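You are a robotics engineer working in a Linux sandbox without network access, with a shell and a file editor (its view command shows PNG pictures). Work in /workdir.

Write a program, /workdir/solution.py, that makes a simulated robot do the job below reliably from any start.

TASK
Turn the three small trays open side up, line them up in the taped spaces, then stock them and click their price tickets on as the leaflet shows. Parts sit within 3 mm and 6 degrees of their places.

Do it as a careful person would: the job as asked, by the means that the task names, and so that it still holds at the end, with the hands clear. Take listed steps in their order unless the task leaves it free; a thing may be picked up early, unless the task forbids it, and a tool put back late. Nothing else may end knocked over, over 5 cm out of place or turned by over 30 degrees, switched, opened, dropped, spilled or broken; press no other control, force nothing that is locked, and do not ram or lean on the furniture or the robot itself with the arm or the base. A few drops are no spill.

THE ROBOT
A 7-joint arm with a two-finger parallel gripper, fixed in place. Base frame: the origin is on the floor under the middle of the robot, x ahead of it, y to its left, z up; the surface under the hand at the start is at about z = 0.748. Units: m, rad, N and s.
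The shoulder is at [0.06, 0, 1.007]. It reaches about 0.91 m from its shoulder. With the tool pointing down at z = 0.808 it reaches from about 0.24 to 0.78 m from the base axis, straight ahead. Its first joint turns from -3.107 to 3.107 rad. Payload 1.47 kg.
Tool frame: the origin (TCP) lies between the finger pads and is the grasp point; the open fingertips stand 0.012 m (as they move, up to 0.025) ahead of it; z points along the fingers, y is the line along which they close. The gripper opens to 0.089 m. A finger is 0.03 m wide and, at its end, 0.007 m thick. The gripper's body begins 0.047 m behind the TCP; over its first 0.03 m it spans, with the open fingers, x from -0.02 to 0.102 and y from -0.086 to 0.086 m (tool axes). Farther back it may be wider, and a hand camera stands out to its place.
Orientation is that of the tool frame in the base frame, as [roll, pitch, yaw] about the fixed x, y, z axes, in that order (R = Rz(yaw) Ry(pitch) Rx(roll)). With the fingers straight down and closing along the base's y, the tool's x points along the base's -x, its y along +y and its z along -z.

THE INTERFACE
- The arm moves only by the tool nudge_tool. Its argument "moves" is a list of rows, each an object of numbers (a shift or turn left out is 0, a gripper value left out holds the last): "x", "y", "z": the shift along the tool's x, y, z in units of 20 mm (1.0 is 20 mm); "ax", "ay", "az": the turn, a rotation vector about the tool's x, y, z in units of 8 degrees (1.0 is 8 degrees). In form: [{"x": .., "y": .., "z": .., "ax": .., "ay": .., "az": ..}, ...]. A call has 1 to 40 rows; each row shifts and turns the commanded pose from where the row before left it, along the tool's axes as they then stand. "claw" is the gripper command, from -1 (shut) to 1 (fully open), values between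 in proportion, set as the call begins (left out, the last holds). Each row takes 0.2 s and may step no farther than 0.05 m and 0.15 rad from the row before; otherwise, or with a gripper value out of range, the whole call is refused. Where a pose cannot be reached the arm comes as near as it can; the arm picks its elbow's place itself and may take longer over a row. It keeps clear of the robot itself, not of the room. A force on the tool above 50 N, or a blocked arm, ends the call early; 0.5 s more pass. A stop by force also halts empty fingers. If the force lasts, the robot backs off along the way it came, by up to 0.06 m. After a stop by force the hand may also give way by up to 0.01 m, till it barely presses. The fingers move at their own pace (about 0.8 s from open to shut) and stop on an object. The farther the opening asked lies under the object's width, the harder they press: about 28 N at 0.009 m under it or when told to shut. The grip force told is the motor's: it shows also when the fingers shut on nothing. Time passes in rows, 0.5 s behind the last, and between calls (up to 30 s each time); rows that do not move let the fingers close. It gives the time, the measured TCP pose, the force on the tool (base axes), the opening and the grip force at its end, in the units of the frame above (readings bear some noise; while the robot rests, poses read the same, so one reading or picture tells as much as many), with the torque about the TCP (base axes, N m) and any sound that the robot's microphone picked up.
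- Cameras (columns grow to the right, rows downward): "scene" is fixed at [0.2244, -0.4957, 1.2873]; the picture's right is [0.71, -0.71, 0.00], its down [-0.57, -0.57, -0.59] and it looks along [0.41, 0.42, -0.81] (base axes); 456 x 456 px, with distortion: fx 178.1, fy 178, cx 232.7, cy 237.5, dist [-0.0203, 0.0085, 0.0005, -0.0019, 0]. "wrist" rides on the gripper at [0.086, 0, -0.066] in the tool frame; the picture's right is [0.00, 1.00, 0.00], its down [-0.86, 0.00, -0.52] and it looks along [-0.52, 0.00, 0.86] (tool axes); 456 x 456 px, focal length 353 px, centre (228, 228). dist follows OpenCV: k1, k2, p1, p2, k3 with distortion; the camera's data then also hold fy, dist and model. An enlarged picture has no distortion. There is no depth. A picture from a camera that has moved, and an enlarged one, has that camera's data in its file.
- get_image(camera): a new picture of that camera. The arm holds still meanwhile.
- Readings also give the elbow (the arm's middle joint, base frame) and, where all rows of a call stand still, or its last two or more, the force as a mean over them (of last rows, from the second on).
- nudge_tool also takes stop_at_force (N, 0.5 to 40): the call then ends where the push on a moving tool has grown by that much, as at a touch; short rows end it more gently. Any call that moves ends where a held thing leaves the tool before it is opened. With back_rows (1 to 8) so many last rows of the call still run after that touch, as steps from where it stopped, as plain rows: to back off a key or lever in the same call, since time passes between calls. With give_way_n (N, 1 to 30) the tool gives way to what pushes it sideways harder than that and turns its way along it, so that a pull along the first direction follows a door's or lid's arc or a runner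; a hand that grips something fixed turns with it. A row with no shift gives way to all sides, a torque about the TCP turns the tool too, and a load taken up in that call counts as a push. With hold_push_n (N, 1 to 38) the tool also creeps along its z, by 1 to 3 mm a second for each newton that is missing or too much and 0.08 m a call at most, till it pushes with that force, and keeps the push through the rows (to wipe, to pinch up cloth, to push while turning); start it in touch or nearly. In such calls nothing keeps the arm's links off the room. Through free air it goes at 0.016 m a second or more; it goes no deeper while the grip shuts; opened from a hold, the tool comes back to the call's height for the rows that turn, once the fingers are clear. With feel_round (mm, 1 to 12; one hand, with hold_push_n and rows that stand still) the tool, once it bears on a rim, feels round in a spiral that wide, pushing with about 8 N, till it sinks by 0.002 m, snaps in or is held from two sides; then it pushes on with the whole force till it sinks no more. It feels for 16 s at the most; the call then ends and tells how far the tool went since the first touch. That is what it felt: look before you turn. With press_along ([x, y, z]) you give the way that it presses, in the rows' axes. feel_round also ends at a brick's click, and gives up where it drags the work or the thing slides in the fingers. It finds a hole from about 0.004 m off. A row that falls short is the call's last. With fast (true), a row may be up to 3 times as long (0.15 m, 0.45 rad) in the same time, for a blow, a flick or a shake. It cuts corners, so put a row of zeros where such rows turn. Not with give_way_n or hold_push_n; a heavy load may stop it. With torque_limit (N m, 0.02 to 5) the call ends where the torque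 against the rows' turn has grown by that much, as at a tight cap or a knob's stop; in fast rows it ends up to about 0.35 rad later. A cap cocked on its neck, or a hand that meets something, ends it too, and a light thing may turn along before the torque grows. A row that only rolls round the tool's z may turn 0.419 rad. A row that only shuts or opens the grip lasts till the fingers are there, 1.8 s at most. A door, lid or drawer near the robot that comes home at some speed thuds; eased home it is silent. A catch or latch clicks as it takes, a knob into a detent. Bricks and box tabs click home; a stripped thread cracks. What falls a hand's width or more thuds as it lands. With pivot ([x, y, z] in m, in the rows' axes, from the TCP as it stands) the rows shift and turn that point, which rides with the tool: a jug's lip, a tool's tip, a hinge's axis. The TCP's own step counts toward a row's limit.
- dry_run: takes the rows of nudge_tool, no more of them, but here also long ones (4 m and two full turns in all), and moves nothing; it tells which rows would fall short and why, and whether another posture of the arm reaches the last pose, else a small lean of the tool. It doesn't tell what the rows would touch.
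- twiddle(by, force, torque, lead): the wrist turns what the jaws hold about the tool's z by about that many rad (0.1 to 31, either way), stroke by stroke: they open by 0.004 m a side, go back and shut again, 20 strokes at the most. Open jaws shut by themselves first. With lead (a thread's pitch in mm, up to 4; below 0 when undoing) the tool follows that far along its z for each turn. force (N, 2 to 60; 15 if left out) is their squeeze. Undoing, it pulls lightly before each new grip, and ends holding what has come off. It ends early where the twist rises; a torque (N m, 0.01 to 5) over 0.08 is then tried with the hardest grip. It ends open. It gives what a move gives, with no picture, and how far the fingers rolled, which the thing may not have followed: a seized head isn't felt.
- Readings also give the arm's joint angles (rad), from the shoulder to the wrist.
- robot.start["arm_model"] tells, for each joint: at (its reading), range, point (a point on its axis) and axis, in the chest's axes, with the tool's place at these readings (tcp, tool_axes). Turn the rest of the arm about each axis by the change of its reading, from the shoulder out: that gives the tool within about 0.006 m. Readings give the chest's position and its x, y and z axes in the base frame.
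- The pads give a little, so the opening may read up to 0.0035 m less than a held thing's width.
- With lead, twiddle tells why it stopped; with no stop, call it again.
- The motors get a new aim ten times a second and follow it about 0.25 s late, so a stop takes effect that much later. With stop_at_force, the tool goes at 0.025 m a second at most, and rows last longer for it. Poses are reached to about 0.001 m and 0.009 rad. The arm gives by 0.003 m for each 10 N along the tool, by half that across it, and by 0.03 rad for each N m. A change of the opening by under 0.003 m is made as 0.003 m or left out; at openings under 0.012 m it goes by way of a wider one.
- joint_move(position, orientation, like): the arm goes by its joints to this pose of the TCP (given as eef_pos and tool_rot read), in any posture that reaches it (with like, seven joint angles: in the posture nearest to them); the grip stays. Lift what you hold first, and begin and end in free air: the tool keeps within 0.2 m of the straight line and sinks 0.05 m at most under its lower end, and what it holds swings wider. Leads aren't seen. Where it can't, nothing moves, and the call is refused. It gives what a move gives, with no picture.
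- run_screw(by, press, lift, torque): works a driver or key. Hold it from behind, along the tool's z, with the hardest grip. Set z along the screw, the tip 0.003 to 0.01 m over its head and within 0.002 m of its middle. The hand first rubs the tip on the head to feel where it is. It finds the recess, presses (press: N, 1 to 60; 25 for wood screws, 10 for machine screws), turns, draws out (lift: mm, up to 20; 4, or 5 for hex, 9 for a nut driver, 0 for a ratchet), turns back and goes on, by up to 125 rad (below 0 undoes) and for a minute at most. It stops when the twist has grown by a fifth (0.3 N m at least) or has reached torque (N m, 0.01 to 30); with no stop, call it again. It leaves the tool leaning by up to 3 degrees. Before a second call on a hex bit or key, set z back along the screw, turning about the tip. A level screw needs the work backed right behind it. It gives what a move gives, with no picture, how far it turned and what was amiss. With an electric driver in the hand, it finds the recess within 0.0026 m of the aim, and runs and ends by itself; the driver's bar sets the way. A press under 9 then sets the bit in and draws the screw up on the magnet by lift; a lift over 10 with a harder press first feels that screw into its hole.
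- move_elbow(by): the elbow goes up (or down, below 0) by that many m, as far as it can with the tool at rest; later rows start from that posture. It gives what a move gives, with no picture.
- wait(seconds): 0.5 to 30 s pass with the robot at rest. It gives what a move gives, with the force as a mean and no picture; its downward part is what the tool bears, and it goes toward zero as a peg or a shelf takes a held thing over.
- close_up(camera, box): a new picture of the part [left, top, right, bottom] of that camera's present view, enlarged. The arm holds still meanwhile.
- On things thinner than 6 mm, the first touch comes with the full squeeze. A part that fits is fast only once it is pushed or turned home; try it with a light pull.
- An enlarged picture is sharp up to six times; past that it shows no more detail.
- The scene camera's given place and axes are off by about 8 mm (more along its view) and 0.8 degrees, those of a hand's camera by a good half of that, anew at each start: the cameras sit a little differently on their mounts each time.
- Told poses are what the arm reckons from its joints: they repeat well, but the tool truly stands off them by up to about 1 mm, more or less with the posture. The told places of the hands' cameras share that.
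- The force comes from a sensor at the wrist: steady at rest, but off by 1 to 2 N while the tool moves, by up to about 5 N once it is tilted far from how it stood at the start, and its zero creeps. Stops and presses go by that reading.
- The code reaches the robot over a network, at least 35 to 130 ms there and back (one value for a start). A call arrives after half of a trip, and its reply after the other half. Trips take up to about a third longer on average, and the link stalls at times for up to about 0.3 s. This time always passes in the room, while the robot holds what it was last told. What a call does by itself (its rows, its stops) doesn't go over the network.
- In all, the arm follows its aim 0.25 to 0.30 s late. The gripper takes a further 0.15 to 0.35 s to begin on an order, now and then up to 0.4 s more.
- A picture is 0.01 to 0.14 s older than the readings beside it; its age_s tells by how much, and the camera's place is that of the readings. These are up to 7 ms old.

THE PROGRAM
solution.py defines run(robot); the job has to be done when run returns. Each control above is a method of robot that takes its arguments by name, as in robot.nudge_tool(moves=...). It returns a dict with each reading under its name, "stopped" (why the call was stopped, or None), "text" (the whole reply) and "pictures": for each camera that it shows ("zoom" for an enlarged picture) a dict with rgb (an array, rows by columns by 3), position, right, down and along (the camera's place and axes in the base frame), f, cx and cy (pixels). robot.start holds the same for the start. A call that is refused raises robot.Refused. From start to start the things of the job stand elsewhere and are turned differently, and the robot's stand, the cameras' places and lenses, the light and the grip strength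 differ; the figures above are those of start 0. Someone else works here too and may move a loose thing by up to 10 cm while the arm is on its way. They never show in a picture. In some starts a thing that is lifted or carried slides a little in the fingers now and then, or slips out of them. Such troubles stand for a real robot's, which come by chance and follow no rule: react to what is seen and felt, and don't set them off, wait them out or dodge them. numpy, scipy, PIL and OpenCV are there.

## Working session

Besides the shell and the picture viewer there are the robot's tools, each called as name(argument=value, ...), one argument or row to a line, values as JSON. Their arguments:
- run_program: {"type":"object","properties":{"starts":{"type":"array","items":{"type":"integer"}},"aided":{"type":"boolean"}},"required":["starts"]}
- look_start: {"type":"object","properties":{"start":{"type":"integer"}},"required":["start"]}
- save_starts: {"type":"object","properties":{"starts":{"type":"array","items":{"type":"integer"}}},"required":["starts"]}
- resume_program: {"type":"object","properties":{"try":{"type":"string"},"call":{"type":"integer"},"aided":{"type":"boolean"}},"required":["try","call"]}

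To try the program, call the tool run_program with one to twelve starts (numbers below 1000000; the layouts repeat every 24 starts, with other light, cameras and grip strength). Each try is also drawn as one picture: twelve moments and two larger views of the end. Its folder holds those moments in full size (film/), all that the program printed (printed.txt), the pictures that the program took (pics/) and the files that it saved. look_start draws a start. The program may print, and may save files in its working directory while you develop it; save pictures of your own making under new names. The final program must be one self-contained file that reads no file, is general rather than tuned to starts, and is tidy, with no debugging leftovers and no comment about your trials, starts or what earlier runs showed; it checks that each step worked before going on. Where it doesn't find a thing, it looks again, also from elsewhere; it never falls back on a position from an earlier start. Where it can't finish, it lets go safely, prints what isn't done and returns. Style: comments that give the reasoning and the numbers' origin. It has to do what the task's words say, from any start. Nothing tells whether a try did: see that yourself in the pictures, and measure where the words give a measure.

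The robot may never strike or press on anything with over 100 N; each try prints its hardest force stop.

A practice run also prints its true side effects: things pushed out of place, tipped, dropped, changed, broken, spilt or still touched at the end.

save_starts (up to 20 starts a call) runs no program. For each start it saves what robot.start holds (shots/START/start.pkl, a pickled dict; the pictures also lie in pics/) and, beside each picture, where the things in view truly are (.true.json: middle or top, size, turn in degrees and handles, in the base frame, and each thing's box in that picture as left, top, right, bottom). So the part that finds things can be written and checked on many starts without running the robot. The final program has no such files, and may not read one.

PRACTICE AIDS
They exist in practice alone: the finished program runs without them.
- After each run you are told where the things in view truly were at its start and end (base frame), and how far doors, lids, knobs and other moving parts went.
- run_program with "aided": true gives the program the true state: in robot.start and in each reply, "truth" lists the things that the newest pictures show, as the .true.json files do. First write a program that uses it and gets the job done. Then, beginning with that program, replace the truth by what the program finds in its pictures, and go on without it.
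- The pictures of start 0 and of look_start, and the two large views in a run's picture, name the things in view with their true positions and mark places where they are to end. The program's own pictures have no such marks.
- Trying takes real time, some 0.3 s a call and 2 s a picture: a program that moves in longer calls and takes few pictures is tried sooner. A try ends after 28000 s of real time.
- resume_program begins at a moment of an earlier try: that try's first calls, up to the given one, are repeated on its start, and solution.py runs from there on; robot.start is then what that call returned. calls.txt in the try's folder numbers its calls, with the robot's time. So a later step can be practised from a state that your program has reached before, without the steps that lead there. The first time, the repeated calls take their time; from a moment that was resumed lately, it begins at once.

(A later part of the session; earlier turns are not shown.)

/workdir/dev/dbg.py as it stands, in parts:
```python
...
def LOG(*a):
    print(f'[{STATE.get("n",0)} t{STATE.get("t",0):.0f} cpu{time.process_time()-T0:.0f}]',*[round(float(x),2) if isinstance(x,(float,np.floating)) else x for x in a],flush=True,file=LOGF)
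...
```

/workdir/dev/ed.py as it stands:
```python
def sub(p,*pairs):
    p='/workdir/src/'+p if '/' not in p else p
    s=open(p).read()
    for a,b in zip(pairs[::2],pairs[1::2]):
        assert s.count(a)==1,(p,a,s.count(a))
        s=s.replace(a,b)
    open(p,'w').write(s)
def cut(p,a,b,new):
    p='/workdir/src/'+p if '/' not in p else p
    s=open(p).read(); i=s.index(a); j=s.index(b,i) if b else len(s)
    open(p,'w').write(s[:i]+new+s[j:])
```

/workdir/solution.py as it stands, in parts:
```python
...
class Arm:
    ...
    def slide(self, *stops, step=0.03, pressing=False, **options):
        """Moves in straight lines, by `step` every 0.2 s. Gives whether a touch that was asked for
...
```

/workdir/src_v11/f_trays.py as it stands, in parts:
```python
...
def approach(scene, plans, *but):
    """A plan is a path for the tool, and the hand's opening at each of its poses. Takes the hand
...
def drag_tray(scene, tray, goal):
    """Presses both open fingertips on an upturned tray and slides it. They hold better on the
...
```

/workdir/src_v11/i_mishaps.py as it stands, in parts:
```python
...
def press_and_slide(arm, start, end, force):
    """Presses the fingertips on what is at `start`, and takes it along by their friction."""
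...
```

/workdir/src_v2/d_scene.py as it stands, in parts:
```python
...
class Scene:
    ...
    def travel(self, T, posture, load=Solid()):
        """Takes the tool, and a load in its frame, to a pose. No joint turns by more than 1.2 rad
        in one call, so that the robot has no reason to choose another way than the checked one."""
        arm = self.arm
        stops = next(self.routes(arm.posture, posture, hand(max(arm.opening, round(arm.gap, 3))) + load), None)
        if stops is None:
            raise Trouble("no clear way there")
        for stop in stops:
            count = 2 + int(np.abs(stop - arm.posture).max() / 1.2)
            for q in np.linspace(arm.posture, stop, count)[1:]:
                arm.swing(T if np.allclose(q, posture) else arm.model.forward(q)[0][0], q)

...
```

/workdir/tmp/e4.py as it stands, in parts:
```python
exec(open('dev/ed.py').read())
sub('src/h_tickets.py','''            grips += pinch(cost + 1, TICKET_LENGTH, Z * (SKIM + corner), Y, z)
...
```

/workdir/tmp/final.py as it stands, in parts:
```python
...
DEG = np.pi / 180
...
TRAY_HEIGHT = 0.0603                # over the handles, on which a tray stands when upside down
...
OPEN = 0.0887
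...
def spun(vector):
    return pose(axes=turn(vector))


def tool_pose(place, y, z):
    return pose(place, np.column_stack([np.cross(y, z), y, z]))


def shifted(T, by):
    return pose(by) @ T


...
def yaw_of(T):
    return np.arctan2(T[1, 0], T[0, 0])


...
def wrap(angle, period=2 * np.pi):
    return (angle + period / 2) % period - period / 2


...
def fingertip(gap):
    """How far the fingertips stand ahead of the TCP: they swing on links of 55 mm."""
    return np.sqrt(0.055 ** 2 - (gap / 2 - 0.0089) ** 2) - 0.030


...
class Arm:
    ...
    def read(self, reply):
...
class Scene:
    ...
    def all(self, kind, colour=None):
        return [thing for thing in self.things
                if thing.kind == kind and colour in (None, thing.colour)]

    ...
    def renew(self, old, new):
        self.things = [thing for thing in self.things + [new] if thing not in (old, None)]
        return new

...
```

```bash
cd /workdir && cat src/f_trays.py && cat src/z_run.py
```

```text
# ----------------------------------------------------------------------------------- the trays

# An upturned tray stands on its handles, so its long rims are 14 mm off the plate. One finger goes
# under the far rim and levers it up while the studs hold the near rim; the other finger then shuts
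# on the wall, and the hand swings the tray over.
STAGE_X = STUD_X + 0.094            # the tray's middle for that: its rim 9 mm from the studs
RIM_DEPTH = 0.022                   # how far the fingers reach over the rim
# The tray's angle, the hand's pitch (degrees), and how far the finger has been pushed in.
LEVER = ((5, 50, 0.002), (10, 48, 0.004), (15, 46, 0.008), (22, 43, 0.016), (30, 39, 0.022),
         (40, 34, 0.025), (50, 30, 0.025))
# The hand then shuts in steps: its opening, and how much nearer the rim comes as the tray rears up.
SHUT = ((0.062, 0.010), (0.036, 0.020))
WALL = 0.004                        # the opening that is shut on the wall, rim and all
# As steep as leaves the upper finger 4 mm over the tray: the hand then clears the cartons behind.
HOOK_PITCH, HOOK_HEIGHT = 51, 0.0078
CLEAR = 0.010                       # under a tray that is swung over; it may hang 5 mm low


def see_tray(scene, colour):
    """Looks at the tray of that space from above. If it doesn't show well there, it is sought
    from three sides, and then looked at where it is."""
    tray = scene.all("tray", colour)[0]
    for distance in (0.38, 0.46):
        views = [scene.view(tray.place + 0.01 * X, 0.33)]
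        found = refine(tray, views, reaches=FINE)
        if found.quality < 0.85:
            found = find_tray(views, tray.place, 0.1)
        if not found or found.quality < 0.8:
            views += [scene.view(tray.place, distance, leaned(Z, side * DEG, 15 * DEG))
                      for side in (90, 200, 340)]
            found = find_tray(views, tray.place, 0.12)
        if found:
            moved, frame = apart(found.frame, tray.frame), facing(found.frame, scene.plate)
            tray = scene.renew(tray, replace(found, colour=colour, frame=frame))
            LOG('seen', colour, tray.state, (inverse(scene.space(colour)) @ tray.frame)[:3, 3] * 1e3, wrap(yaw_of(tray.frame) - yaw_of(scene.plate), np.pi) / DEG, tray.quality, len(views), np.arccos(tray.frame[2, 2]) / DEG)
            if moved < 0.04:
                break
    if not found:
        raise Trouble(f"the tray of the {colour} space isn't to be seen")
    scene.notice(views[0])
    return tray


def approach(scene, plans, *but):
    """A plan is a path for the tool, and the hand's opening at each of its poses. Takes the hand
    to the start of the first plan that is clear, and gives its path. If loose things are in the
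    way of all, one of them is set aside."""
    blocked = None
    for path, gaps in plans:
        swept = sum((hand(gap).moved(T) for T, gap in zip(path, gaps)), Solid())
        postures = scene.postures_along(path)
        if postures is not None and swept.spacing(scene.obstacles(*but, *scene.loose())) > 0.001:
            if swept.spacing(scene.obstacles(*but)) > 0.001:
                scene.travel(path[0], postures[0])
                scene.arm.grip(gaps[0])
                return path
            blocked = blocked or swept
    if blocked:
        make_room(scene, blocked, 0.002)
    raise Trouble("something was in the hand's way" if blocked else "the tray can't be reached")


def hanging(scene, tray):
    """The end (1 or -1) of an upturned tray whose handle has dropped off the plate, or 0."""
    return next((end for end in (1, -1)
                 if apply(tray.frame, Y * end * TRAY_RIM[1])[2] < scene.plate[2, 3] - 0.006), 0)


def lift_handle(scene, tray, end):
    """Gets a dropped handle back on the plate. The fingertips press the tray's end against the
    plate's, and take it up by their friction; at the top it slides in."""
    arm, gap, plans = scene.arm, 0.040, []
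    inward = -end * unit(tray.frame[:3, 1] * (1, 1, 0))
    along = np.cross(inward, Z)
    wall = apply(tray.frame, (0, end * 0.1050, TRAY_HEIGHT - 0.024))      # halfway up
    for lean, side in product((0, 10 * DEG, 20 * DEG), (1, -1)):      # leaning, it reaches farther
        upright = tool_pose(wall - inward * FINGER_HALF + Z * fingertip(gap), side * along, -Z)
        start = shifted(about(wall, -along * lean) @ upright, -0.008 * inward)
        plans.append(([shifted(start, 0.08 * Z), start, shifted(start, 0.09 * inward + 0.02 * Z)],
                      [gap] * 3))
    _, start, _ = approach(scene, plans, *scene.all("tray"))
    if arm.slide(start, step=0.005, stop_at_force=5):
        raise Trouble("the fingers met something beside the tray")
    caught = arm.slide(shifted(start, 0.09 * inward), step=0.002, stop_at_force=4)
    DBG(scene, 'against')
    if caught:
        # The wall leans by 14 degrees; going up at 20 keeps the pressure on.
        top = shifted(arm.tool, 0.022 * Z + 0.009 * inward)
        arm.slide(shifted(arm.tool, 0.001 * inward), top, step=0.002, pressing=True)
        DBG(scene, 'up')
        arm.slide(shifted(top, 0.03 * inward), step=0.003, stop_at_force=6)
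        DBG(scene, 'in')
    x, y, _ = tray.place + (arm.tool - start)[:3, 3] - 0.008 * inward
    scene.renew(tray, replace(tray, frame=flat(x, y, scene.plate[2, 3], yaw_of(tray.frame))))
    arm.slide(shifted(arm.tool, 0.07 * Z - 0.01 * inward))


def drag_tray(scene, tray, goal):
    """Presses both open fingertips on an upturned tray and slides it. They hold better on the
    plastic than the tray does on the plate, but creep, so the slide is quick and a little long."""
    way, angle = (goal - tray.frame)[:3, 3], wrap(yaw_of(goal) - yaw_of(tray.frame))
    more = 0.06 * angle + np.clip(angle, -1.5 * DEG, 1.5 * DEG)
    beyond, plans = shifted(goal, 0.03 * way) @ spun(Z * more), []
    for side in (1, -1):
        touch = tool_pose(Z * (TRAY_HEIGHT + fingertip(OPEN)), -side * Y, -Z)
        start, end = tray.frame @ touch, beyond @ touch
        plans.append(([shifted(start, 0.07 * Z), start, end, shifted(end, 0.07 * Z)], [OPEN] * 4))
    _, start, end, _ = approach(scene, plans, *scene.all("tray"))
    scene.renew(tray, replace(tray, frame=goal))
    press_and_slide(scene.arm, start, end, 6)


def at_rim(frame, point, pitch, gap, camera, depth=0.0):
    """The tool pointing back over a tray and down by `pitch` degrees, with the lower pad's face
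    on a point (in the tray's frame) and its tip `depth` past it."""
    z = -np.cos(pitch * DEG) * X - np.sin(pitch * DEG) * Z
    up = np.cross(Y, z)
    return frame @ tool_pose(point + up * gap / 2 - z * (fingertip(gap) - depth), camera * up, z)


def raised_rim(degrees):
    """The far rim of an upturned tray at that angle. The tray first tips over the ends of its
    handles, 22 mm from its middle, and from 14 degrees on over the near rim."""
    half, lean = TRAY_RIM[0], turn(-Y * degrees * DEG)
    if degrees < 14:
        return lean @ (half + 0.022, 0, HANDLE) - 0.022 * X
    return lean @ (2 * half, 0, 0) - (half + 0.0015) * X


def flip_plan(start, goal, aside, back, camera):
    """The hand's way for turning a tray over, taking its rim at `aside` from the middle. A tray
    that slips while it is on edge topples toward the bench's front, only 65 mm from the studs. So
    it is drawn `back` from there before it leaves the plate, and then swung down round its foot,
    just over the plate."""
    start, goal = start @ pose(aside * Y), goal @ pose(aside * Y)
    tip = np.array([TRAY_RIM[0] + 0.004, 0, HOOK_HEIGHT])
    path = [at_rim(start, tip + by, HOOK_PITCH + steeper, OPEN, camera)
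            for by, steeper in ((0.08 * Z, 8), (0, 0), (-0.011 * X, 0))]
    for angle, pitch, push in LEVER:
        rim = raised_rim(angle) - push * X
        path.append(at_rim(start, rim, pitch, OPEN, camera, 0.011))
    gaps = [OPEN] * len(path) + [gap for gap, _ in SHUT] + [WALL] * 7
    path += [at_rim(start, rim - nearer * X, pitch, gap, camera, 0.011) for gap, nearer in SHUT]
    drawn = shifted(path[-1], back * goal[:3, 0])
    lifted = shifted(drawn, 0.020 * Z)      # 5 mm more than lets the tray swing through upright
    # The tray hangs nearly level when the hand is 8 degrees past upright.
    level = at_rim(np.eye(4), np.array([-0.072, 0, 0.047]), 98, WALL, camera, RIM_DEPTH)
    parts, tipped = np.linspace(1, 0, 5), Y * (98 - pitch) * DEG
    swing = [goal @ about(TRAY_BASE[0] * X, part * tipped) @ level for part in parts]
    short = (lifted - swing[0])[:3, 3] * (1, 1, 0)
    swing = [shifted(T, part ** 3 * short + CLEAR * Z) for T, part in zip(swing, parts)]
    return path + [drawn, lifted, *swing[1:], goal @ level], gaps


def flip_tray(scene, tray, goal):
    """Turns an upturned tray over, drawing it as far back as the arm reaches. Where the middle of
    its rim is out of reach, the rim is taken nearer by, but still opposite the studs."""
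    arm, asides = scene.arm, (0, -0.02 * np.sign(tray.place[1]))
    plans = (flip_plan(tray.frame, goal, *choice)
             for choice in product(asides, np.linspace(0.1, 0, 11), (1, -1)))
    *path, down = approach(scene, plans, tray)
    (_, hook, under, *lever, half_shut, shut, drawn, lifted), swing = path[:-4], path[-4:]
    arm.slide(shifted(hook, 0.012 * Z), step=0.02)
    if arm.slide(hook, step=0.003, stop_at_force=6) and apart(arm.tool, hook) > 0.003:
        raise Trouble("the finger met something beside the tray")
    arm.slide(under, step=0.003)
    arm.slide(*lever, step=0.006)
    DBG(scene, 'levered')
    for (gap, _), T in zip(SHUT, (half_shut, shut)):
        arm.slide(T, step=0.005, claw=arm.claw(gap))
    arm.grip(0)
    # The tray is jammed till it has been lifted. As it snaps flat between the pads, the robot may
    # take it for lost and stop; the opening tells whether it is.
    for T in (drawn, lifted):
        with suppress(Trouble):
            arm.slide(T, step=0.006)
        DBG(scene, 'drawn')
    arm.slide(lifted, step=0.004)
    DBG(scene, 'lifted')
    if not holds(arm, WALL + 0.001):
        raise Trouble("the tray's wall isn't between the fingers")
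    arm.slide(*swing, step=0.012)
    DBG(scene, 'above')
    arm.slide(shifted(down, -0.004 * Z), step=0.002, stop_at_force=3)
    DBG(scene, 'down')
    arm.grip(0.016)
    scene.renew(tray, replace(tray, state="up", frame=goal))
    arm.slide(arm.aim @ pose(-0.07 * Z), step=0.015)


def shift_tray(scene, tray, goal):
    """Pinches a long wall of an upright tray and slides it. An empty one that stands far off is
    lifted, as the studs or the plate's edge may be in its way."""
    arm, opening, plans = scene.arm, 0.018, []
    lift = 0.035 * Z * (not scene.inside(tray) and not near(tray.frame, goal, 0.025, 20))
    for y, half, camera in product((0, 0.03, -0.03), (spun(Z * np.pi), np.eye(4)), (1, -1)):
        rim = np.array([-0.0778, y, 0.047])     # the wall's top, just inside the rim's bead
        wall = at_rim(half, rim, 90 + TRAY_LEAN / DEG, WALL, camera, RIM_DEPTH)
        start, end, back = tray.frame @ wall, goal @ wall, pose(-0.07 * Z)
        path = [start @ back, start, shifted(start, lift), shifted(end, lift), end, end @ back]
        plans.append((path, [opening] * 6))
    _, start, *way, end, away = approach(scene, plans, tray)
    arm.slide(start @ pose(-0.032 * Z))
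    if arm.slide(start, step=0.004, stop_at_force=4):
        raise Trouble("the fingers met something at the tray's wall")
    arm.grip(0)
    DBG(scene, 'pinched')
    if not arm.holding:
        arm.grip(opening)
        raise Trouble("the fingers missed the tray's wall")
    if arm.slide(*way if lift.any() else (), end, step=0.003, stop_at_force=12):
        raise Trouble("the tray is caught on something")
    DBG(scene, 'shifted')
    arm.grip(opening)
    for thing in [tray, *scene.inside(tray)]:
        scene.renew(thing, replace(thing, frame=goal @ inverse(tray.frame) @ thing.frame))
    arm.slide(away, step=0.015)


def stage(scene, colour):
    """Where an upturned tray is turned over; the outer ones stand 10 mm aside to make room."""
    return scene.space(colour) @ pose((STAGE_X, 0.010 * SPACES[colour], 0))


def stage_tray(scene, colour):
    for degrees in (3, 3, 3, 5, 5, 5):
        tray = see_tray(scene, colour)
        if tray.state == "up" or near(tray.frame, stage(scene, colour), 0.0013 * degrees, degrees):
            return tray
        if hanging(scene, tray):
            lift_handle(scene, tray, hanging(scene, tray))
        else:
            drag_tray(scene, tray, stage(scene, colour))
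    raise Trouble("the tray doesn't slide to where it is to be turned")


def turn_tray(scene, colour):
    for _ in range(3):
        tray = stage_tray(scene, colour)
        if tray.state == "up":
            return
        flip_tray(scene, tray, scene.space(colour))
    raise Trouble("the tray doesn't turn over")


def line_up_tray(scene, colour, aim=0.001):
    """The tray has to be within 3 mm, and pictures are true to about half a millimetre. A shift is
    true to about one, so the `aim` is eased if it is missed twice."""
    for eased in (0, 0, 0.0016, 0.0022, 0.0024, 0.0024):
        tray = see_tray(scene, colour)
        if tray.state == "down":
            turn_tray(scene, colour)
        elif near(tray.frame, scene.space(colour), max(aim, eased), 1.2):
            return
        else:
            shift_tray(scene, tray, scene.space(colour))
    raise Trouble("the tray doesn't come to its space")

# ------------------------------------------------------------------------------------- the job

TRIES = 10      # for a step, with no move made in between; three times as many in all


def steps(scene):
    """The job's steps in their order: what each is to do, and the function that does it. The outer
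    trays make room first, and the middle one is turned first."""
    listed = [("find the plate", scene.get_bearings), ("look over the bench", scene.survey)]
    for words, step, colours in (
            ("slide the tray for the {} cartons up to the studs", stage_tray,
             ("green", "blue", "yellow")),
            ("turn the tray for the {} cartons", turn_tray, ("yellow", "green", "blue")),
            ("line up the tray for the {} cartons", line_up_tray, SPACES),
            ("stock the {} cartons", stock_tray, SPACES),
            ("click the {} ticket on", fit_ticket, SPACES),
            ("check the {} cartons and their tray", partial(stock_tray, allowed=0.002), SPACES)):
        listed += [(words.format(colour), partial(step, scene, colour)) for colour in colours]
    return listed


def attempt(scene, words, step):
    """Gives whether the step got done. A picture with too little in it may make a fit raise an
    error; that is met like any other trouble, by backing off and looking again."""
    for _ in range(3 * TRIES):
        try:
            LOG('STEP', words)
            step()
            scene.failures, scene.botched = 0, []
            return True
        except (Trouble, ValueError, IndexError, cv2.error) as trouble:
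            print(f"Trying to {words}: {trouble}.")
            scene.failures += 1
            scene.back_off()
            if scene.failures == TRIES:
                break
    return False


def run(robot):
    scene = Scene(Arm(robot))
    left = steps(scene)
    while left and attempt(scene, *left[0]):
        left.pop(0)
    print("Not done: " + "; ".join(words for words, _ in left) + "." if left else "All done.")
```

```bash
cd /workdir && cat src/a_head.py
```

```text
"""Sets up the tray display: turns three trays over into their taped spaces, stocks them with
cartons and clicks the price tickets on.

Every step looks with the hand camera, acts, and looks again; it is repeated until the picture
shows it done. Units are m, rad and N, in the robot's base frame unless a comment says otherwise.
"""
from contextlib import suppress
from dataclasses import dataclass, replace
from functools import cached_property, lru_cache, partial
from itertools import product

import cv2
import numpy as np
from scipy.ndimage import gaussian_filter, gaussian_filter1d
from scipy.optimize import least_squares
from scipy.spatial.transform import Rotation

DEG = np.pi / 180
X, Y, Z = np.eye(3)

# The plate. Sizes were measured with the hand camera, the places of the parts on the leaflet's
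# "from above" panel. The plate's frame lies on its top, in the middle of the middle space, with x
# away from the shopper (the robot) and y to the left.
PLATE_TOP = 0.756                   # first guess only: the height is measured with the tape
PLATE_THICK = 0.016
PLATE_HALF = (0.130, 0.440)
PLATE_MIDDLE = -0.014
TAPE_HALF = (0.086, 0.114)          # to the middle of the 5 mm tape
SPACE_PITCH = 0.238
STUD_X = -0.125
STUD_HEIGHT = 0.008
BENCH_X, BENCH_Y = (-0.190, 0.50), 0.600            # its left end stands against a wall
SPACES = {"green": 1, "yellow": 0, "blue": -1}      # from left to right, as on the leaflet
CARTON_PITCH = 0.058
NUMBER = {"carton": 3, "ticket": 1}                 # of each colour

# The parts and the leaflet, measured with the hand camera.
CARTON = {"green": (0.090, 0.042, 0.040), "yellow": (0.095, 0.040, 0.055),
          "blue": (0.100, 0.040, 0.046)}
TRAY_RIM = (0.0821, 0.1124, 0.0378)                 # half width, half length, corner radius
TRAY_BASE = (0.0717, 0.1014, 0.0275)
TRAY_FILLET, TRAY_LEAN = 0.0117, 14 * DEG           # at the foot of its walls; of its walls
TRAY_HEIGHT = 0.0603                # over the handles, on which a tray stands when upside down
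HANDLE = 0.014                      # they rise so far above the rim
TRAY_FLOOR = 0.003
TICKET_LENGTH, TICKET_HEIGHT, CARD = 0.070, 0.049, 0.004
FOOT_WIDTH, FOOT_HEIGHT = 0.020, 0.009
# A lying ticket rests on the edge of its foot and the top of its card.
LYING = np.arctan2((FOOT_WIDTH - CARD) / 2, TICKET_HEIGHT - FOOT_HEIGHT)
LEAFLET_HALF, LEAFLET_LENGTH, LEAFLET_LEAN = 0.210, 0.300, 28 * DEG

# The hand camera in the tool frame, and how far it looks back from the tool's z.
CAMERA = np.array([0.086, 0.0, -0.066])
CAMERA_TILT = np.arctan2(0.517, 0.856)
OPEN = 0.0887


class Trouble(Exception):
    """A step didn't go as planned. Whoever catches this backs off, looks again and retries."""


# ---------------------------------------------------------------------------------- geometry

def turn(vector):
    return cv2.Rodrigues(np.asarray(vector, float))[0]


def pose(place=(0, 0, 0), axes=None):
    """A frame as a 4 x 4 matrix."""
    T = np.eye(4)
    T[:3, 3] = place
    if axes is not None:
        T[:3, :3] = axes
    return T


def flat(x, y, z, yaw=0.0):
    return pose((x, y, z), turn(Z * yaw))


def spun(vector):
    return pose(axes=turn(vector))


def tool_pose(place, y, z):
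    return pose(place, np.column_stack([np.cross(y, z), y, z]))


def shifted(T, by):
    return pose(by) @ T


def about(point, vector):
    """A turn about a point."""
    return pose(point) @ spun(vector) @ pose(-point)


def inverse(T):
    return pose(-T[:3, 3] @ T[:3, :3], T[:3, :3].T)


def apply(T, points):
    return np.asarray(points) @ T[:3, :3].T + T[:3, 3]


def yaw_of(T):
    return np.arctan2(T[1, 0], T[0, 0])


def heading(yaw):
    return np.array([np.cos(yaw), np.sin(yaw), 0.0])


def wrap(angle, period=2 * np.pi):
    return (angle + period / 2) % period - period / 2


def twist(A, B):
    """The turn from A to B as a rotation vector in A's axes."""
    return Rotation.from_matrix(A[:3, :3].T @ B[:3, :3]).as_rotvec()


def apart(A, B):
    return np.linalg.norm(A[:3, 3] - B[:3, 3])


def between(A, B, count):
    """So many evenly spaced poses from A to B, both included."""
    way, spin = (B - A)[:3, 3], twist(A, B)
    return np.array([pose(A[:3, 3] + part * way, A[:3, :3] @ turn(part * spin))
                     for part in np.linspace(0, 1, count)])


def off_by(frame, goal):
    """The level distance and the angle between two frames; a half turn makes no difference."""
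    return np.linalg.norm((frame - goal)[:2, 3]), abs(wrap(yaw_of(frame) - yaw_of(goal), np.pi))


def near(frame, goal, distance, degrees):
    away, angle = off_by(frame, goal)
    return away < distance and angle < degrees * DEG


def same_way(frame, goal):
    return frame[:3, 0] @ goal[:3, 0] > 0


def facing(frame, goal):
    """The frame, half turned if that brings it nearer to the goal."""
    return frame if same_way(frame, goal) else frame @ spun(Z * np.pi)


def unit(v):
    return v / (np.linalg.norm(v, axis=-1, keepdims=True) + 1e-12)


def lattice(x, y, z):
    """Points at all combinations of the coordinates, with one array axis for each that varies."""
    return np.stack(np.meshgrid(x, y, z, indexing="ij"), -1).squeeze()


class Solid:
    """A set of boxes: their frames and half sizes."""
    SIGNS = np.array(list(product((-1, 1), repeat=3)))

    def __init__(self, frames=(), halves=()):
        self.frames, self.halves = np.reshape(frames, (-1, 4, 4)), np.reshape(halves, (-1, 3))

    @staticmethod
    def of(*spans):
        """From pairs of opposite corners."""
        low, high = np.array(spans, float).transpose(1, 0, 2)
        return Solid([pose(middle) for middle in (low + high) / 2], np.abs(high - low) / 2)

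    def __add__(self, other):
        return Solid(np.vstack([self.frames, other.frames]), np.vstack([self.halves, other.halves]))

    def moved(self, poses):
        """A copy at a pose, or one at each of several."""
        poses = np.reshape(poses, (-1, 1, 4, 4))
        return Solid(poses @ self.frames, np.tile(self.halves, (len(poses), 1)))

    def above(self, height):
        """Those of the boxes that rise above a height."""
        keep = self.frames[:, 2, 3] + (np.abs(self.frames[:, 2, :3]) * self.halves).sum(1) > height
        return Solid(self.frames[keep], self.halves[keep])

    def corners(self):
        return [apply(T, self.SIGNS * half) for T, half in zip(self.frames, self.halves)]

    def local(self, points):
        """The points in each box's frame."""
        return (points - self.frames[:, None, :3, 3]) @ self.frames[:, :3, :3]

    def encloses(self, points, depth):
        """Which of the points lie so deep in one of the boxes."""
        return (np.abs(self.local(points)) < self.halves[:, None] - depth).all(2).any(0)

    def entry(self, eye, points):
        """For each box and point: after what part of the way from the eye to the point that line
        enters the box. It is infinite where the line misses."""
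        start = self.local(eye[None])
        way = (self.local(points) - start + 1e-12).transpose(2, 0, 1).copy()
        middle, half = -start.transpose(2, 0, 1) / way, np.abs(self.halves.T[..., None] / way)
        enter, leave = (middle - half).max(0), (middle + half).min(0)
        return np.where((enter < leave) & (leave > 0), enter, np.inf)

    def hides(self, eye, points):
        return (self.entry(eye, points) < 1).any(0)

    def spacing(self, other, limit=0.03):
        """The least gap between the two (below zero where they overlap), up to `limit`. For each
        pair of boxes it is the widest gap along any of their 15 separating axes."""
        outside = np.abs(other.local(self.frames[:, :3, 3])) - other.halves[:, None]
        near = np.linalg.norm(np.maximum(outside, 0), axis=2) - np.linalg.norm(self.halves, axis=1)
        j, i = np.nonzero(near < limit)
        if not len(i):
            return limit
        back = self.frames[i, :3, :3].transpose(0, 2, 1)
        R, t = back @ other.frames[j, :3, :3], back @ (other.frames[j] - self.frames[i])[:, :3, 3:]
        a, b, size = self.halves[i][:, :, None], other.halves[j][:, None], np.abs(R)
        u, v = [1, 2, 0], [2, 0, 1]
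        edges = (np.abs(t[:, v] * R[:, u] - t[:, u] * R[:, v]) - a[:, u] * size[:, v]
                 - a[:, v] * size[:, u] - b[..., u] * size[..., v] - b[..., v] * size[..., u])
        edges = np.where(size < 0.999, edges / np.sqrt(np.maximum(1 - R ** 2, 1e-3)), -1)
        mine = np.abs(t) - a - (size * b).sum(2, keepdims=True)
        theirs = np.abs((t * R).sum(1)) - b[:, 0] - (size * a).sum(1)
        gaps = np.max([edges.max((1, 2)), mine.max((1, 2)), theirs.max(1)], axis=0)
        return min(limit, gaps.min())


def fingertip(gap):
    """How far the fingertips stand ahead of the TCP: they swing on links of 55 mm."""
    return np.sqrt(0.055 ** 2 - (gap / 2 - 0.0089) ** 2) - 0.030


@lru_cache(maxsize=None)
def fingers(gap):
    """Both fingers in the tool frame: pad, the rib on its back (felt out on an edge), link and
    knuckle."""
    y, z = gap / 2, fingertip(gap)
    knuckle = 0.057 + 0.33 * gap
    parts = [(0.015, y, y + 0.007, z, z - 0.036), (0.007, y, y + 0.0145, z - 0.008, z - 0.040),
             (0.011, y + 0.004, y + 0.022, z - 0.039, z - 0.048),
             (0.015, y + 0.004, y + 0.034, z - 0.048, z - 0.062),
             (0.015, 0.020, knuckle, z - 0.062, -0.095)]
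    return Solid.of(*[((-x, side * y0, z0), (x, side * y1, z1))
                      for side in (-1, 1) for x, y0, y1, z0, z1 in parts])


# The gripper's nose and body, the plug on its back, the camera and its stalk.
PALM = Solid.of(((-0.020, -0.035, -0.047), (0.020, 0.035, -0.077)),
                ((-0.038, -0.052, -0.077), (0.038, 0.052, -0.150)),
                ((-0.043, -0.043, -0.150), (0.043, 0.043, -0.270)),
                ((-0.062, -0.022, -0.080), (-0.038, 0.022, -0.135)),
                ((0.070, -0.016, -0.054), (0.104, 0.016, -0.070)),
                ((0.070, -0.016, -0.070), (0.114, 0.016, -0.098)),
                ((0.038, -0.008, -0.080), (0.090, 0.008, -0.140)))


@lru_cache(maxsize=None)
def hand(gap):
    return fingers(gap) + PALM
```

```bash
cd /workdir && cat src/c_arm.py && grep -n "def press_and_slide" -A28 src/*.py | cut -c1-160; cat tmp/y4.py
```

```text
# ----------------------------------------------------------------------------------- the arm

class Kinematics:
    """The arm's joints, from the model that the robot tells. A posture is seven joint angles."""
    # Elbow up and wrist unrolled, as the arm stands over the bench; the others vary the wrist.
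    SEEDS = np.array([(0, 0.1, 0, 1.6, q5, q6, q7) for q7 in (-2.4, -0.8, 0.8, 2.4)
                      for q5, q6 in ((0, 1.4), (-1.1, 1.0), (1.1, 1.0), (0, -0.4))])

    def __init__(self, start):
        model, self.shoulder = start["arm_model"], np.array(start["chest position"])
        self.zero = np.array(model["at"])
        self.low, self.high = np.array(model["range"], float).T
        self.low[4], self.high[4] = -2.0, 2.0       # a wrist that flips swings the hand wide
        self.points, self.axes = model["point"] + self.shoulder, unit(np.array(model["axis"]))
        self.tool = pose(model["tcp"] + self.shoulder, np.array(model["tool_axes"]).T)
        self.shoulder = self.points[0]
        self.cross = np.cross(np.eye(3), self.axes[:, None])

    def forward(self, postures):
        """For each posture: the tool's pose, and a point on each joint's axis and its direction."""
        angles = (np.atleast_2d(postures) - self.zero).T[..., None, None]
        steps = np.tile(np.eye(4), angles.shape[:2] + (1, 1))
        steps[..., :3, :3] += (np.sin(angles) * self.cross[:, None]
                               + (1 - np.cos(angles)) * (self.cross @ self.cross)[:, None])
        pivots = self.points[:, None, :, None]
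        steps[..., :3, 3:] = pivots - steps[..., :3, :3] @ pivots
        for i in range(1, 7):
            steps[i] = steps[i - 1] @ steps[i]
        points = steps[..., :3, :3] @ pivots + steps[..., :3, 3:]
        axes = steps[..., :3, :3] @ self.axes[:, None, :, None]
        return steps[6] @ self.tool, points[..., 0].swapaxes(0, 1), axes[..., 0].swapaxes(0, 1)

    def in_reach(self, T):
        """The wrist lies 0.247 behind the TCP and 0.076 to any side. Upper arm and forearm add up
        to 0.649, of which 12 mm are kept back: near full stretch the arm moves badly."""
        x, y, z = apply(inverse(T), self.shoulder)
        return np.hypot(np.hypot(x, y) - 0.076, z + 0.247) < 0.637

    def solve(self, poses, postures):
        """Damped Newton steps from the given postures. Gives postures and which of them arrived."""
        q = np.array(np.atleast_2d(postures), float)
        for _ in range(30):
            tool, points, axes = self.forward(q)
            spin = np.cross(tool[:, :3, :3], poses[..., :3, :3], axis=-2).sum(-1) / 2
            miss = np.c_[poses[..., :3, 3] - tool[:, :3, 3], 0.3 * spin]
            arrived = np.linalg.norm(miss, axis=1) < 3e-4
            arrived &= np.abs(tool - poses).max((1, 2)) < 0.01      # a half turn has no spin either
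            if arrived.all():
                break
            J = np.concatenate([np.cross(axes, tool[:, None, :3, 3] - points), 0.3 * axes], 2)
            damped = J.swapaxes(1, 2) @ J + 3e-4 * np.eye(6)
            step = (J @ np.linalg.solve(damped, miss[..., None]))[..., 0]
            step /= np.maximum(1, 2 * np.abs(step).max(1, keepdims=True))
            q = np.clip(q + step, self.low + 0.04, self.high - 0.04)
        return q, arrived

    def strain(self, q, near):
        """Low for a posture far from the limits, with the elbow up, the wrist little rolled, and
        not far from `near`."""
        room = np.minimum(q - self.low, self.high - q)
        return (4 * (np.maximum(0, 0.5 - room) ** 2).sum() + 0.3 * q[2] ** 2 + 0.1 * q[4] ** 2
                + 0.04 * np.abs(q - near).sum())

    def postures(self, T, near):
        """The postures that reach a pose, best first."""
        if not self.in_reach(T):
            return []
        seeds = self.SEEDS.copy()
        wrist = apply(T, (0, 0, -0.247)) - self.shoulder
        seeds[:, 0] = np.arctan2(wrist[1], wrist[0])
        q, arrived = self.solve(T, seeds)
        kept = []
        for posture in sorted(q[arrived], key=lambda posture: self.strain(posture, near)):
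            if all(np.abs(posture - other).max() > 1.0 for other in kept):
                kept.append(posture)
        return kept

    def follow(self, posture, poses):
        """The postures along a path that starts near `posture`; None where it can't be followed."""
        path = [posture]
        for T in poses:
            q, arrived = self.solve(T, path[-1])
            if not (self.in_reach(T) and arrived[0]) or np.abs(q[0] - path[-1]).max() > 0.6:
                return None
            path.append(q[0])
        return np.array(path[1:])

    def links(self, postures):
        """Cubes along the arm from the elbow to the last joint. Its links are under 0.1 thick,
        and 0.14 along the sixth joint's axis."""
        _, points, axes = self.forward(postures)
        forearm = np.linspace(points[:, 3], 0.15 * points[:, 3] + 0.85 * points[:, 5], 5)
        wrist = [points[:, 5] + side * axes[:, 5] for side in (0.02, -0.02)]
        places = np.array([*forearm, *wrist, points[:, 6]])
        frames = np.tile(np.eye(4), (places.size // 3, 1, 1))
        frames[:, :3, 3] = places.reshape(-1, 3)
        return Solid(frames, np.full((len(frames), 3), 0.05))


class Arm:
    """The robot's controls. `aim` is the commanded pose, from which rows count; `tool` is the
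    measured one."""

    def __init__(self, robot):
        self.robot, self.model = robot, Kinematics(robot.start)
        self.read(robot.start)
        self.aim, self.opening = self.tool, OPEN

    def read(self, reply):
        axes = Rotation.from_euler("xyz", reply["tool_rot"]).as_matrix()
        self.tool = pose(reply["eef_pos"], axes)
        self.posture, self.gap = np.array(reply["joint angles"]), reply["finger_gap"]
        self.force, self.heard = np.array(reply["wrist_force"]), reply.get("heard")
        self.holding = reply["finger_force"] > 5 and self.gap > 0.001
        self.short = "out of reach" in reply["text"]
        return reply["stopped"]

    def call(self, control, **arguments):
        try:
            return self.read(control(**arguments))
        except self.robot.Refused as refusal:
            raise Trouble(f"the robot refused a move: {refusal}") from None

    def rows(self, stops, step, angle):
        """Rows (in units of 20 mm and 8 degrees) along straight lines through the stops, each at
        most `step` long and turning by at most `angle`."""
        rows = []
        for start, stop in zip([self.aim, *stops], stops):
            spin = twist(start, stop)
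            count = 1 + int(max(apart(start, stop) / step, np.linalg.norm(spin) / angle))
            for T in between(start, stop, count + 1)[:-1]:
                shift = (stop - start)[:3, 3] @ T[:3, :3] / 0.02
                values = np.r_[shift, spin / (8 * DEG)] / count
                rows.append(dict(zip(("x", "y", "z", "ax", "ay", "az"), values.tolist())))
        return rows

    def slide(self, *stops, step=0.03, pressing=False, **options):
        """Moves in straight lines, by `step` every 0.2 s. Gives whether a touch that was asked for
        ended the move. While `pressing`, the tool is expected to stay behind its aim."""
        rows = self.rows(stops, step, min(8 * step, 0.13))
        for first in range(0, len(rows), 40):
            stopped = self.call(self.robot.nudge_tool, moves=rows[first:first + 40], **options)
            if stopped or self.short:
                break
        self.aim = self.tool if stopped or self.short else stops[-1]
        if stopped and "stop_at_force" in options:
            return True
        allowed = 0.004 if self.short else np.inf if pressing else 0.008
        if stopped or apart(self.tool, stops[-1]) > allowed:
            raise Trouble(stopped or "the tool hasn't got where it was sent")
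        return False

    def swing(self, T, posture):
        """Moves by the joints, through free air. If the robot finds no way, the tool is led along
        the path that it would take with the joints moving evenly."""
        angles = Rotation.from_matrix(T[:3, :3]).as_euler("xyz")
        try:
            stopped = self.call(self.robot.joint_move, position=T[:3, 3].tolist(),
                                orientation=angles.tolist(), like=posture.tolist())
        except Trouble:
            LOG('REFUSED', self.posture, posture)
            self.slide(*self.model.forward(np.linspace(self.posture, posture, 9)[1:-1])[0], T)
            return
        self.aim = self.tool if stopped else T
        if stopped:
            raise Trouble(stopped)

    def claw(self, opening):
        self.opening = round(opening, 4)
        return float(np.clip(2 * opening / 0.089 - 1, -1, 1))

    def grip(self, opening):
        if round(opening, 4) != self.opening:
            self.call(self.robot.nudge_tool, moves=[{}], claw=self.claw(opening))

    def picture(self):
        """The hand sways by half a pixel for half a second after a move."""
        self.call(self.robot.wait, seconds=0.5)
        return self.robot.get_image(camera="wrist")["pictures"]["wrist"]


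src/i_mishaps.py:56:def press_and_slide(arm, start, end, force):
src/i_mishaps.py-57-    """Presses the fingertips on what is at `start`, and takes it along by their friction."""
src/i_mishaps.py-58-    arm.slide(shifted(start, 0.015 * Z))
src/i_mishaps.py-59-    if arm.slide(shifted(start, 0.003 * Z), step=0.003, stop_at_force=5):
src/i_mishaps.py-60-        raise Trouble("the fingers met something too early")
src/i_mishaps.py-61-    depth, free = 0.0, arm.force[2]
src/i_mishaps.py-62-    for _ in range(4):      # the arm gives by 0.3 mm for each newton
src/i_mishaps.py-63-        depth += min(0.003, 0.0003 * (1.6 * force - arm.force[2] + free))
src/i_mishaps.py-64-        arm.slide(shifted(start, -depth * Z), step=0.003)
src/i_mishaps.py-65-        LOG('pressed', depth * 1e3, (arm.tool - start)[:3, 3] * 1e3, arm.force)
src/i_mishaps.py-66-        if arm.force[2] - free > force:
src/i_mishaps.py-67-            break
src/i_mishaps.py-68-    else:
src/i_mishaps.py-69-        raise Trouble("the fingers found nothing to press on")
src/i_mishaps.py-70-    arm.slide(shifted(end, -depth * Z), step=0.012)
src/i_mishaps.py-71-    LOG('dragged', (arm.tool - end)[:3, 3] * 1e3, arm.force)
src/i_mishaps.py-72-    arm.slide(shifted(end, 0.07 * Z))
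src/i_mishaps.py-73-
src/i_mishaps.py-74-
src/i_mishaps.py-75-def slides(scene, thing):
src/i_mishaps.py-76-    """Ways to slide a thing to where it is nearer or has more room, best first: where the fingers
src/i_mishaps.py-77-    press, the way it goes, and how far the hand leans."""
src/i_mishaps.py-78-    corners, tray = np.vstack(thing.parts()), scene.tray_at(thing.place)
src/i_mishaps.py-79-    around = [other.solid for other in scene.things if other is not thing]
src/i_mishaps.py-80-    around = [solid.above(corners[:, 2].min() + 0.004)
src/i_mishaps.py-81-              for solid in around + [scene.ground + scene.walls]]
src/i_mishaps.py-82-    raised = sum(around, Solid())
src/i_mishaps.py-83-
src/i_mishaps.py-84-    def awkward(solid):
import re,glob,collections,numpy as np
C=collections.Counter(); rows=[]
for f in sorted(glob.glob('runs/0[567]*/log.txt')):
    prev=None; dragged=False; n=collections.Counter()
    for l in open(f):
        m=re.search(r'seen (\w+) down \[([^\]]*)\] (\S+)',l)
        if m:
            c=m.group(1); x,y,_=map(float,m.group(2).split()); a=float(m.group(3)); a=(a+90)%180-90
            if dragged and prev and prev[0]==c:
                gy={'green':10,'yellow':0,'blue':-10}[c]
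                rows.append((np.hypot(prev[1]+31,prev[2]-gy),abs(prev[3]),a*np.sign(prev[3]),np.hypot(x+31,y-gy),f[5:-8])); n[c]+=1
            prev=(c,x,y,a); dragged=False
        if ' dragged ' in l: dragged=True
    for c in n: C[n[c]]+=1
    if n and max(n.values())>3: print(f,dict(n))
print(sorted(C.items()))
R=np.array([r[:4] for r in rows]); R=R[R[:,1]>3]
ratio=R[:,0]/(R[:,1]*np.pi/180)
for lo,hi in ((0,40),(40,70),(70,110),(110,160),(160,250),(250,5000)):
    k=(ratio>=lo)&(ratio<hi); print(lo,hi,k.sum(),'left share',np.percentile(R[k,2]/R[k,1],[10,50,90,100]).round(2) if k.any() else '')
```

```bash
cd /workdir && cp -r src src_v12 && grep -n "press_and_slide" src/*.py && python - <<'EOF'
exec(open('dev/ed.py').read())
cut('src/f_trays.py','def drag_tray','def at_rim','''def drag_tray(scene, tray, goal):
    """Presses both open fingertips on an upturned tray and slides it. They hold better on the
    plastic than the tray does on the plate, but creep, so the slide is quick and a little long.
    They turn it only while it slides, by a radian in 0.15 m, so a short way gets a run-up."""
    way, angle = (goal - tray.frame)[:3, 3], wrap(yaw_of(goal) - yaw_of(tray.frame))
    run_up = np.clip(0.15 * abs(angle) - np.linalg.norm(way), 0, 0.04)
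    more = 0.06 * angle + np.clip(angle, -1.5 * DEG, 1.5 * DEG)
    frames = (tray.frame, shifted(tray.frame, run_up * goal[:3, 0]),
              shifted(goal, 0.03 * way) @ spun(Z * more))
    plans = []
    for side in (1, -1):
        path = [T @ tool_pose(Z * (TRAY_HEIGHT + fingertip(OPEN)), -side * Y, -Z) for T in frames]
        plans.append(([shifted(path[0], 0.07 * Z), *path, shifted(path[-1], 0.07 * Z)], [OPEN] * 5))
    path = approach(scene, plans, *scene.all("tray"))
    scene.renew(tray, replace(tray, frame=goal))
    LOG('run-up', run_up * 1e3)
    press_and_slide(scene.arm, 6, *path[1:-1])


''')
EOF
sed -n 95,118p src/f_trays.py; sed -n 100,135p src/i_mishaps.py
```

```text
src/f_trays.py:110:    press_and_slide(scene.arm, start, end, 6)
src/i_mishaps.py:56:def press_and_slide(arm, start, end, force):
src/i_mishaps.py:131:            press_and_slide(arm, start, shifted(start, way), 3)
    arm.slide(shifted(arm.tool, 0.07 * Z - 0.01 * inward))


def drag_tray(scene, tray, goal):
    """Presses both open fingertips on an upturned tray and slides it. They hold better on the
    plastic than the tray does on the plate, but creep, so the slide is quick and a little long.
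    They turn it only while it slides, by a radian in 0.15 m, so a short way gets a run-up."""
    way, angle = (goal - tray.frame)[:3, 3], wrap(yaw_of(goal) - yaw_of(tray.frame))
    run_up = np.clip(0.15 * abs(angle) - np.linalg.norm(way), 0, 0.04)
    more = 0.06 * angle + np.clip(angle, -1.5 * DEG, 1.5 * DEG)
    frames = (tray.frame, shifted(tray.frame, run_up * goal[:3, 0]),
              shifted(goal, 0.03 * way) @ spun(Z * more))
    plans = []
    for side in (1, -1):
        path = [T @ tool_pose(Z * (TRAY_HEIGHT + fingertip(OPEN)), -side * Y, -Z) for T in frames]
        plans.append(([shifted(path[0], 0.07 * Z), *path, shifted(path[-1], 0.07 * Z)], [OPEN] * 5))
    path = approach(scene, plans, *scene.all("tray"))
    scene.renew(tray, replace(tray, frame=goal))
    LOG('run-up', run_up * 1e3)
    press_and_slide(scene.arm, 6, *path[1:-1])


def at_rim(frame, point, pitch, gap, camera, depth=0.0):
    """The tool pointing back over a tray and down by `pitch` degrees, with the lower pad's face
        swept = thing.solid.moved([pose(part * way) for part in (0.25, 0.5, 0.75, 1)])
        gain = awkward(thing.solid) - awkward(thing.solid.moved(pose(way))) - 5 * length
        level = all(scene.floor(corner + way) == scene.floor(thing.place) for corner in corners)
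        if gain > 0.2 and level and swept.spacing(raised) > min(0.004, thing.solid.spacing(raised)):
            for spot, lean in product(spots.reshape(-1, 3), (0, 15, 30, 40, 50)):
                # A carton that is pulled across tips, unless the fingers press on its rear side.
                across = np.sin(azimuth) * (thing.kind == "carton")
                cost = (lean / 60 + 15 * np.hypot(*spot[:2]) + abs(across) + 60 * across * spot[1]
                        - gain + scene.whim())
                trials.append((cost, apply(face, spot), way, lean * DEG))
    return [trial[1:] for trial in sorted(trials, key=lambda trial: trial[0])]


def drag(scene, thing):
    """Slides a thing that lies flat under the fingertips, if there is a way."""
    on_long_face = thing.kind == "carton" and np.abs(thing.body[2, 1:3]).max() > np.cos(5 * DEG)
    if not on_long_face and thing.state != "lying":
        return False
    arm, gap, outward = scene.arm, 0.014, scene.outward(thing.place)
    sideways = heading(outward + np.pi / 2)
    for spot, way, lean in slides(scene, thing):
        z = leaned(-Z, outward, -lean)
        lower_edge = np.cross(sideways, z) * FINGER_HALF * (lean > 0)
        start = tool_pose(spot - lower_edge - z * fingertip(gap), -sideways, z)
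        path = [shifted(start, by) for by in (0.07 * Z, 0 * Z, way / 2, way, way + 0.07 * Z)]
        postures = scene.posture_for(path, hand(gap), scene.obstacles(thing), 0.002)
        if postures is not None and hand(gap).moved(start).spacing(thing.solid) > -0.002:
            LOG('DRAG', str(thing), 'way', way * 1e3, 'lean', lean / DEG, 'spot', apply(inverse(thing.body), spot) * 1e3)
            scene.travel(path[0], postures[0])
            arm.grip(gap)
            scene.renew(thing, replace(thing, frame=shifted(thing.frame, way), new=True))
            press_and_slide(arm, start, shifted(start, way), 3)
            scene.look(thing.place + way, 0.35)
            return True
    return False
```

```bash
cd /workdir && python - <<'EOF'
exec(open('dev/ed.py').read())
sub('src/i_mishaps.py','''def press_and_slide(arm, start, end, force):
    """Presses the fingertips on what is at `start`, and takes it along by their friction."""''','''def press_and_slide(arm, force, start, *stops):
    """Presses the fingertips on what is at `start`, and takes it along by their friction."""''',
'''    arm.slide(shifted(end, -depth * Z), step=0.012)
    LOG('dragged', (arm.tool - end)[:3, 3] * 1e3, arm.force)
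    arm.slide(shifted(end, 0.07 * Z))''','''    for stop in stops:
        arm.slide(shifted(stop, -depth * Z), step=0.012)
    LOG('dragged', (arm.tool - stops[-1])[:3, 3] * 1e3, arm.force)
    arm.slide(shifted(stops[-1], 0.07 * Z))''',
'press_and_slide(arm, start, shifted(start, way), 3)','press_and_slide(arm, 3, start, shifted(start, way))')
EOF
grep -n "def postures_along" -A16 src/*.py | cut -c1-150; sh dev/build.sh; python -c "import ast;ast.parse(open('solution.py').read())"
```

```text
src/d_scene.py:168:    def postures_along(self, path, near=None):
src/d_scene.py-169-        """Postures along a path of tool poses; None if the arm can't follow it. They are sought
src/d_scene.py-170-        from either end: close to the robot, the path's end may need the elbow swung aside."""
src/d_scene.py-171-        model, obstacles = self.arm.model, self.ground + self.walls + self.solids()
src/d_scene.py-172-        for way in (1, -1):
src/d_scene.py-173-            for start in model.postures(path[::way][0], self.arm.posture if near is None else near):
src/d_scene.py-174-                postures = model.follow(start, path[::way])
src/d_scene.py-175-                if postures is not None and model.links(postures).spacing(obstacles) > 0.005:
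src/d_scene.py-176-                    return postures[::way]
src/d_scene.py-177-        return None
src/d_scene.py-178-
src/d_scene.py-179-    def posture_for(self, path, body, obstacles, margin):
src/d_scene.py-180-        """The same, if `body` (in the tool frame) also keeps a margin to the obstacles."""
src/d_scene.py-181-        if all(map(self.arm.model.in_reach, path)) and body.moved(path).spacing(obstacles) > margin:
src/d_scene.py-182-            return self.postures_along(path)
src/d_scene.py-183-        return None
src/d_scene.py-184-
```

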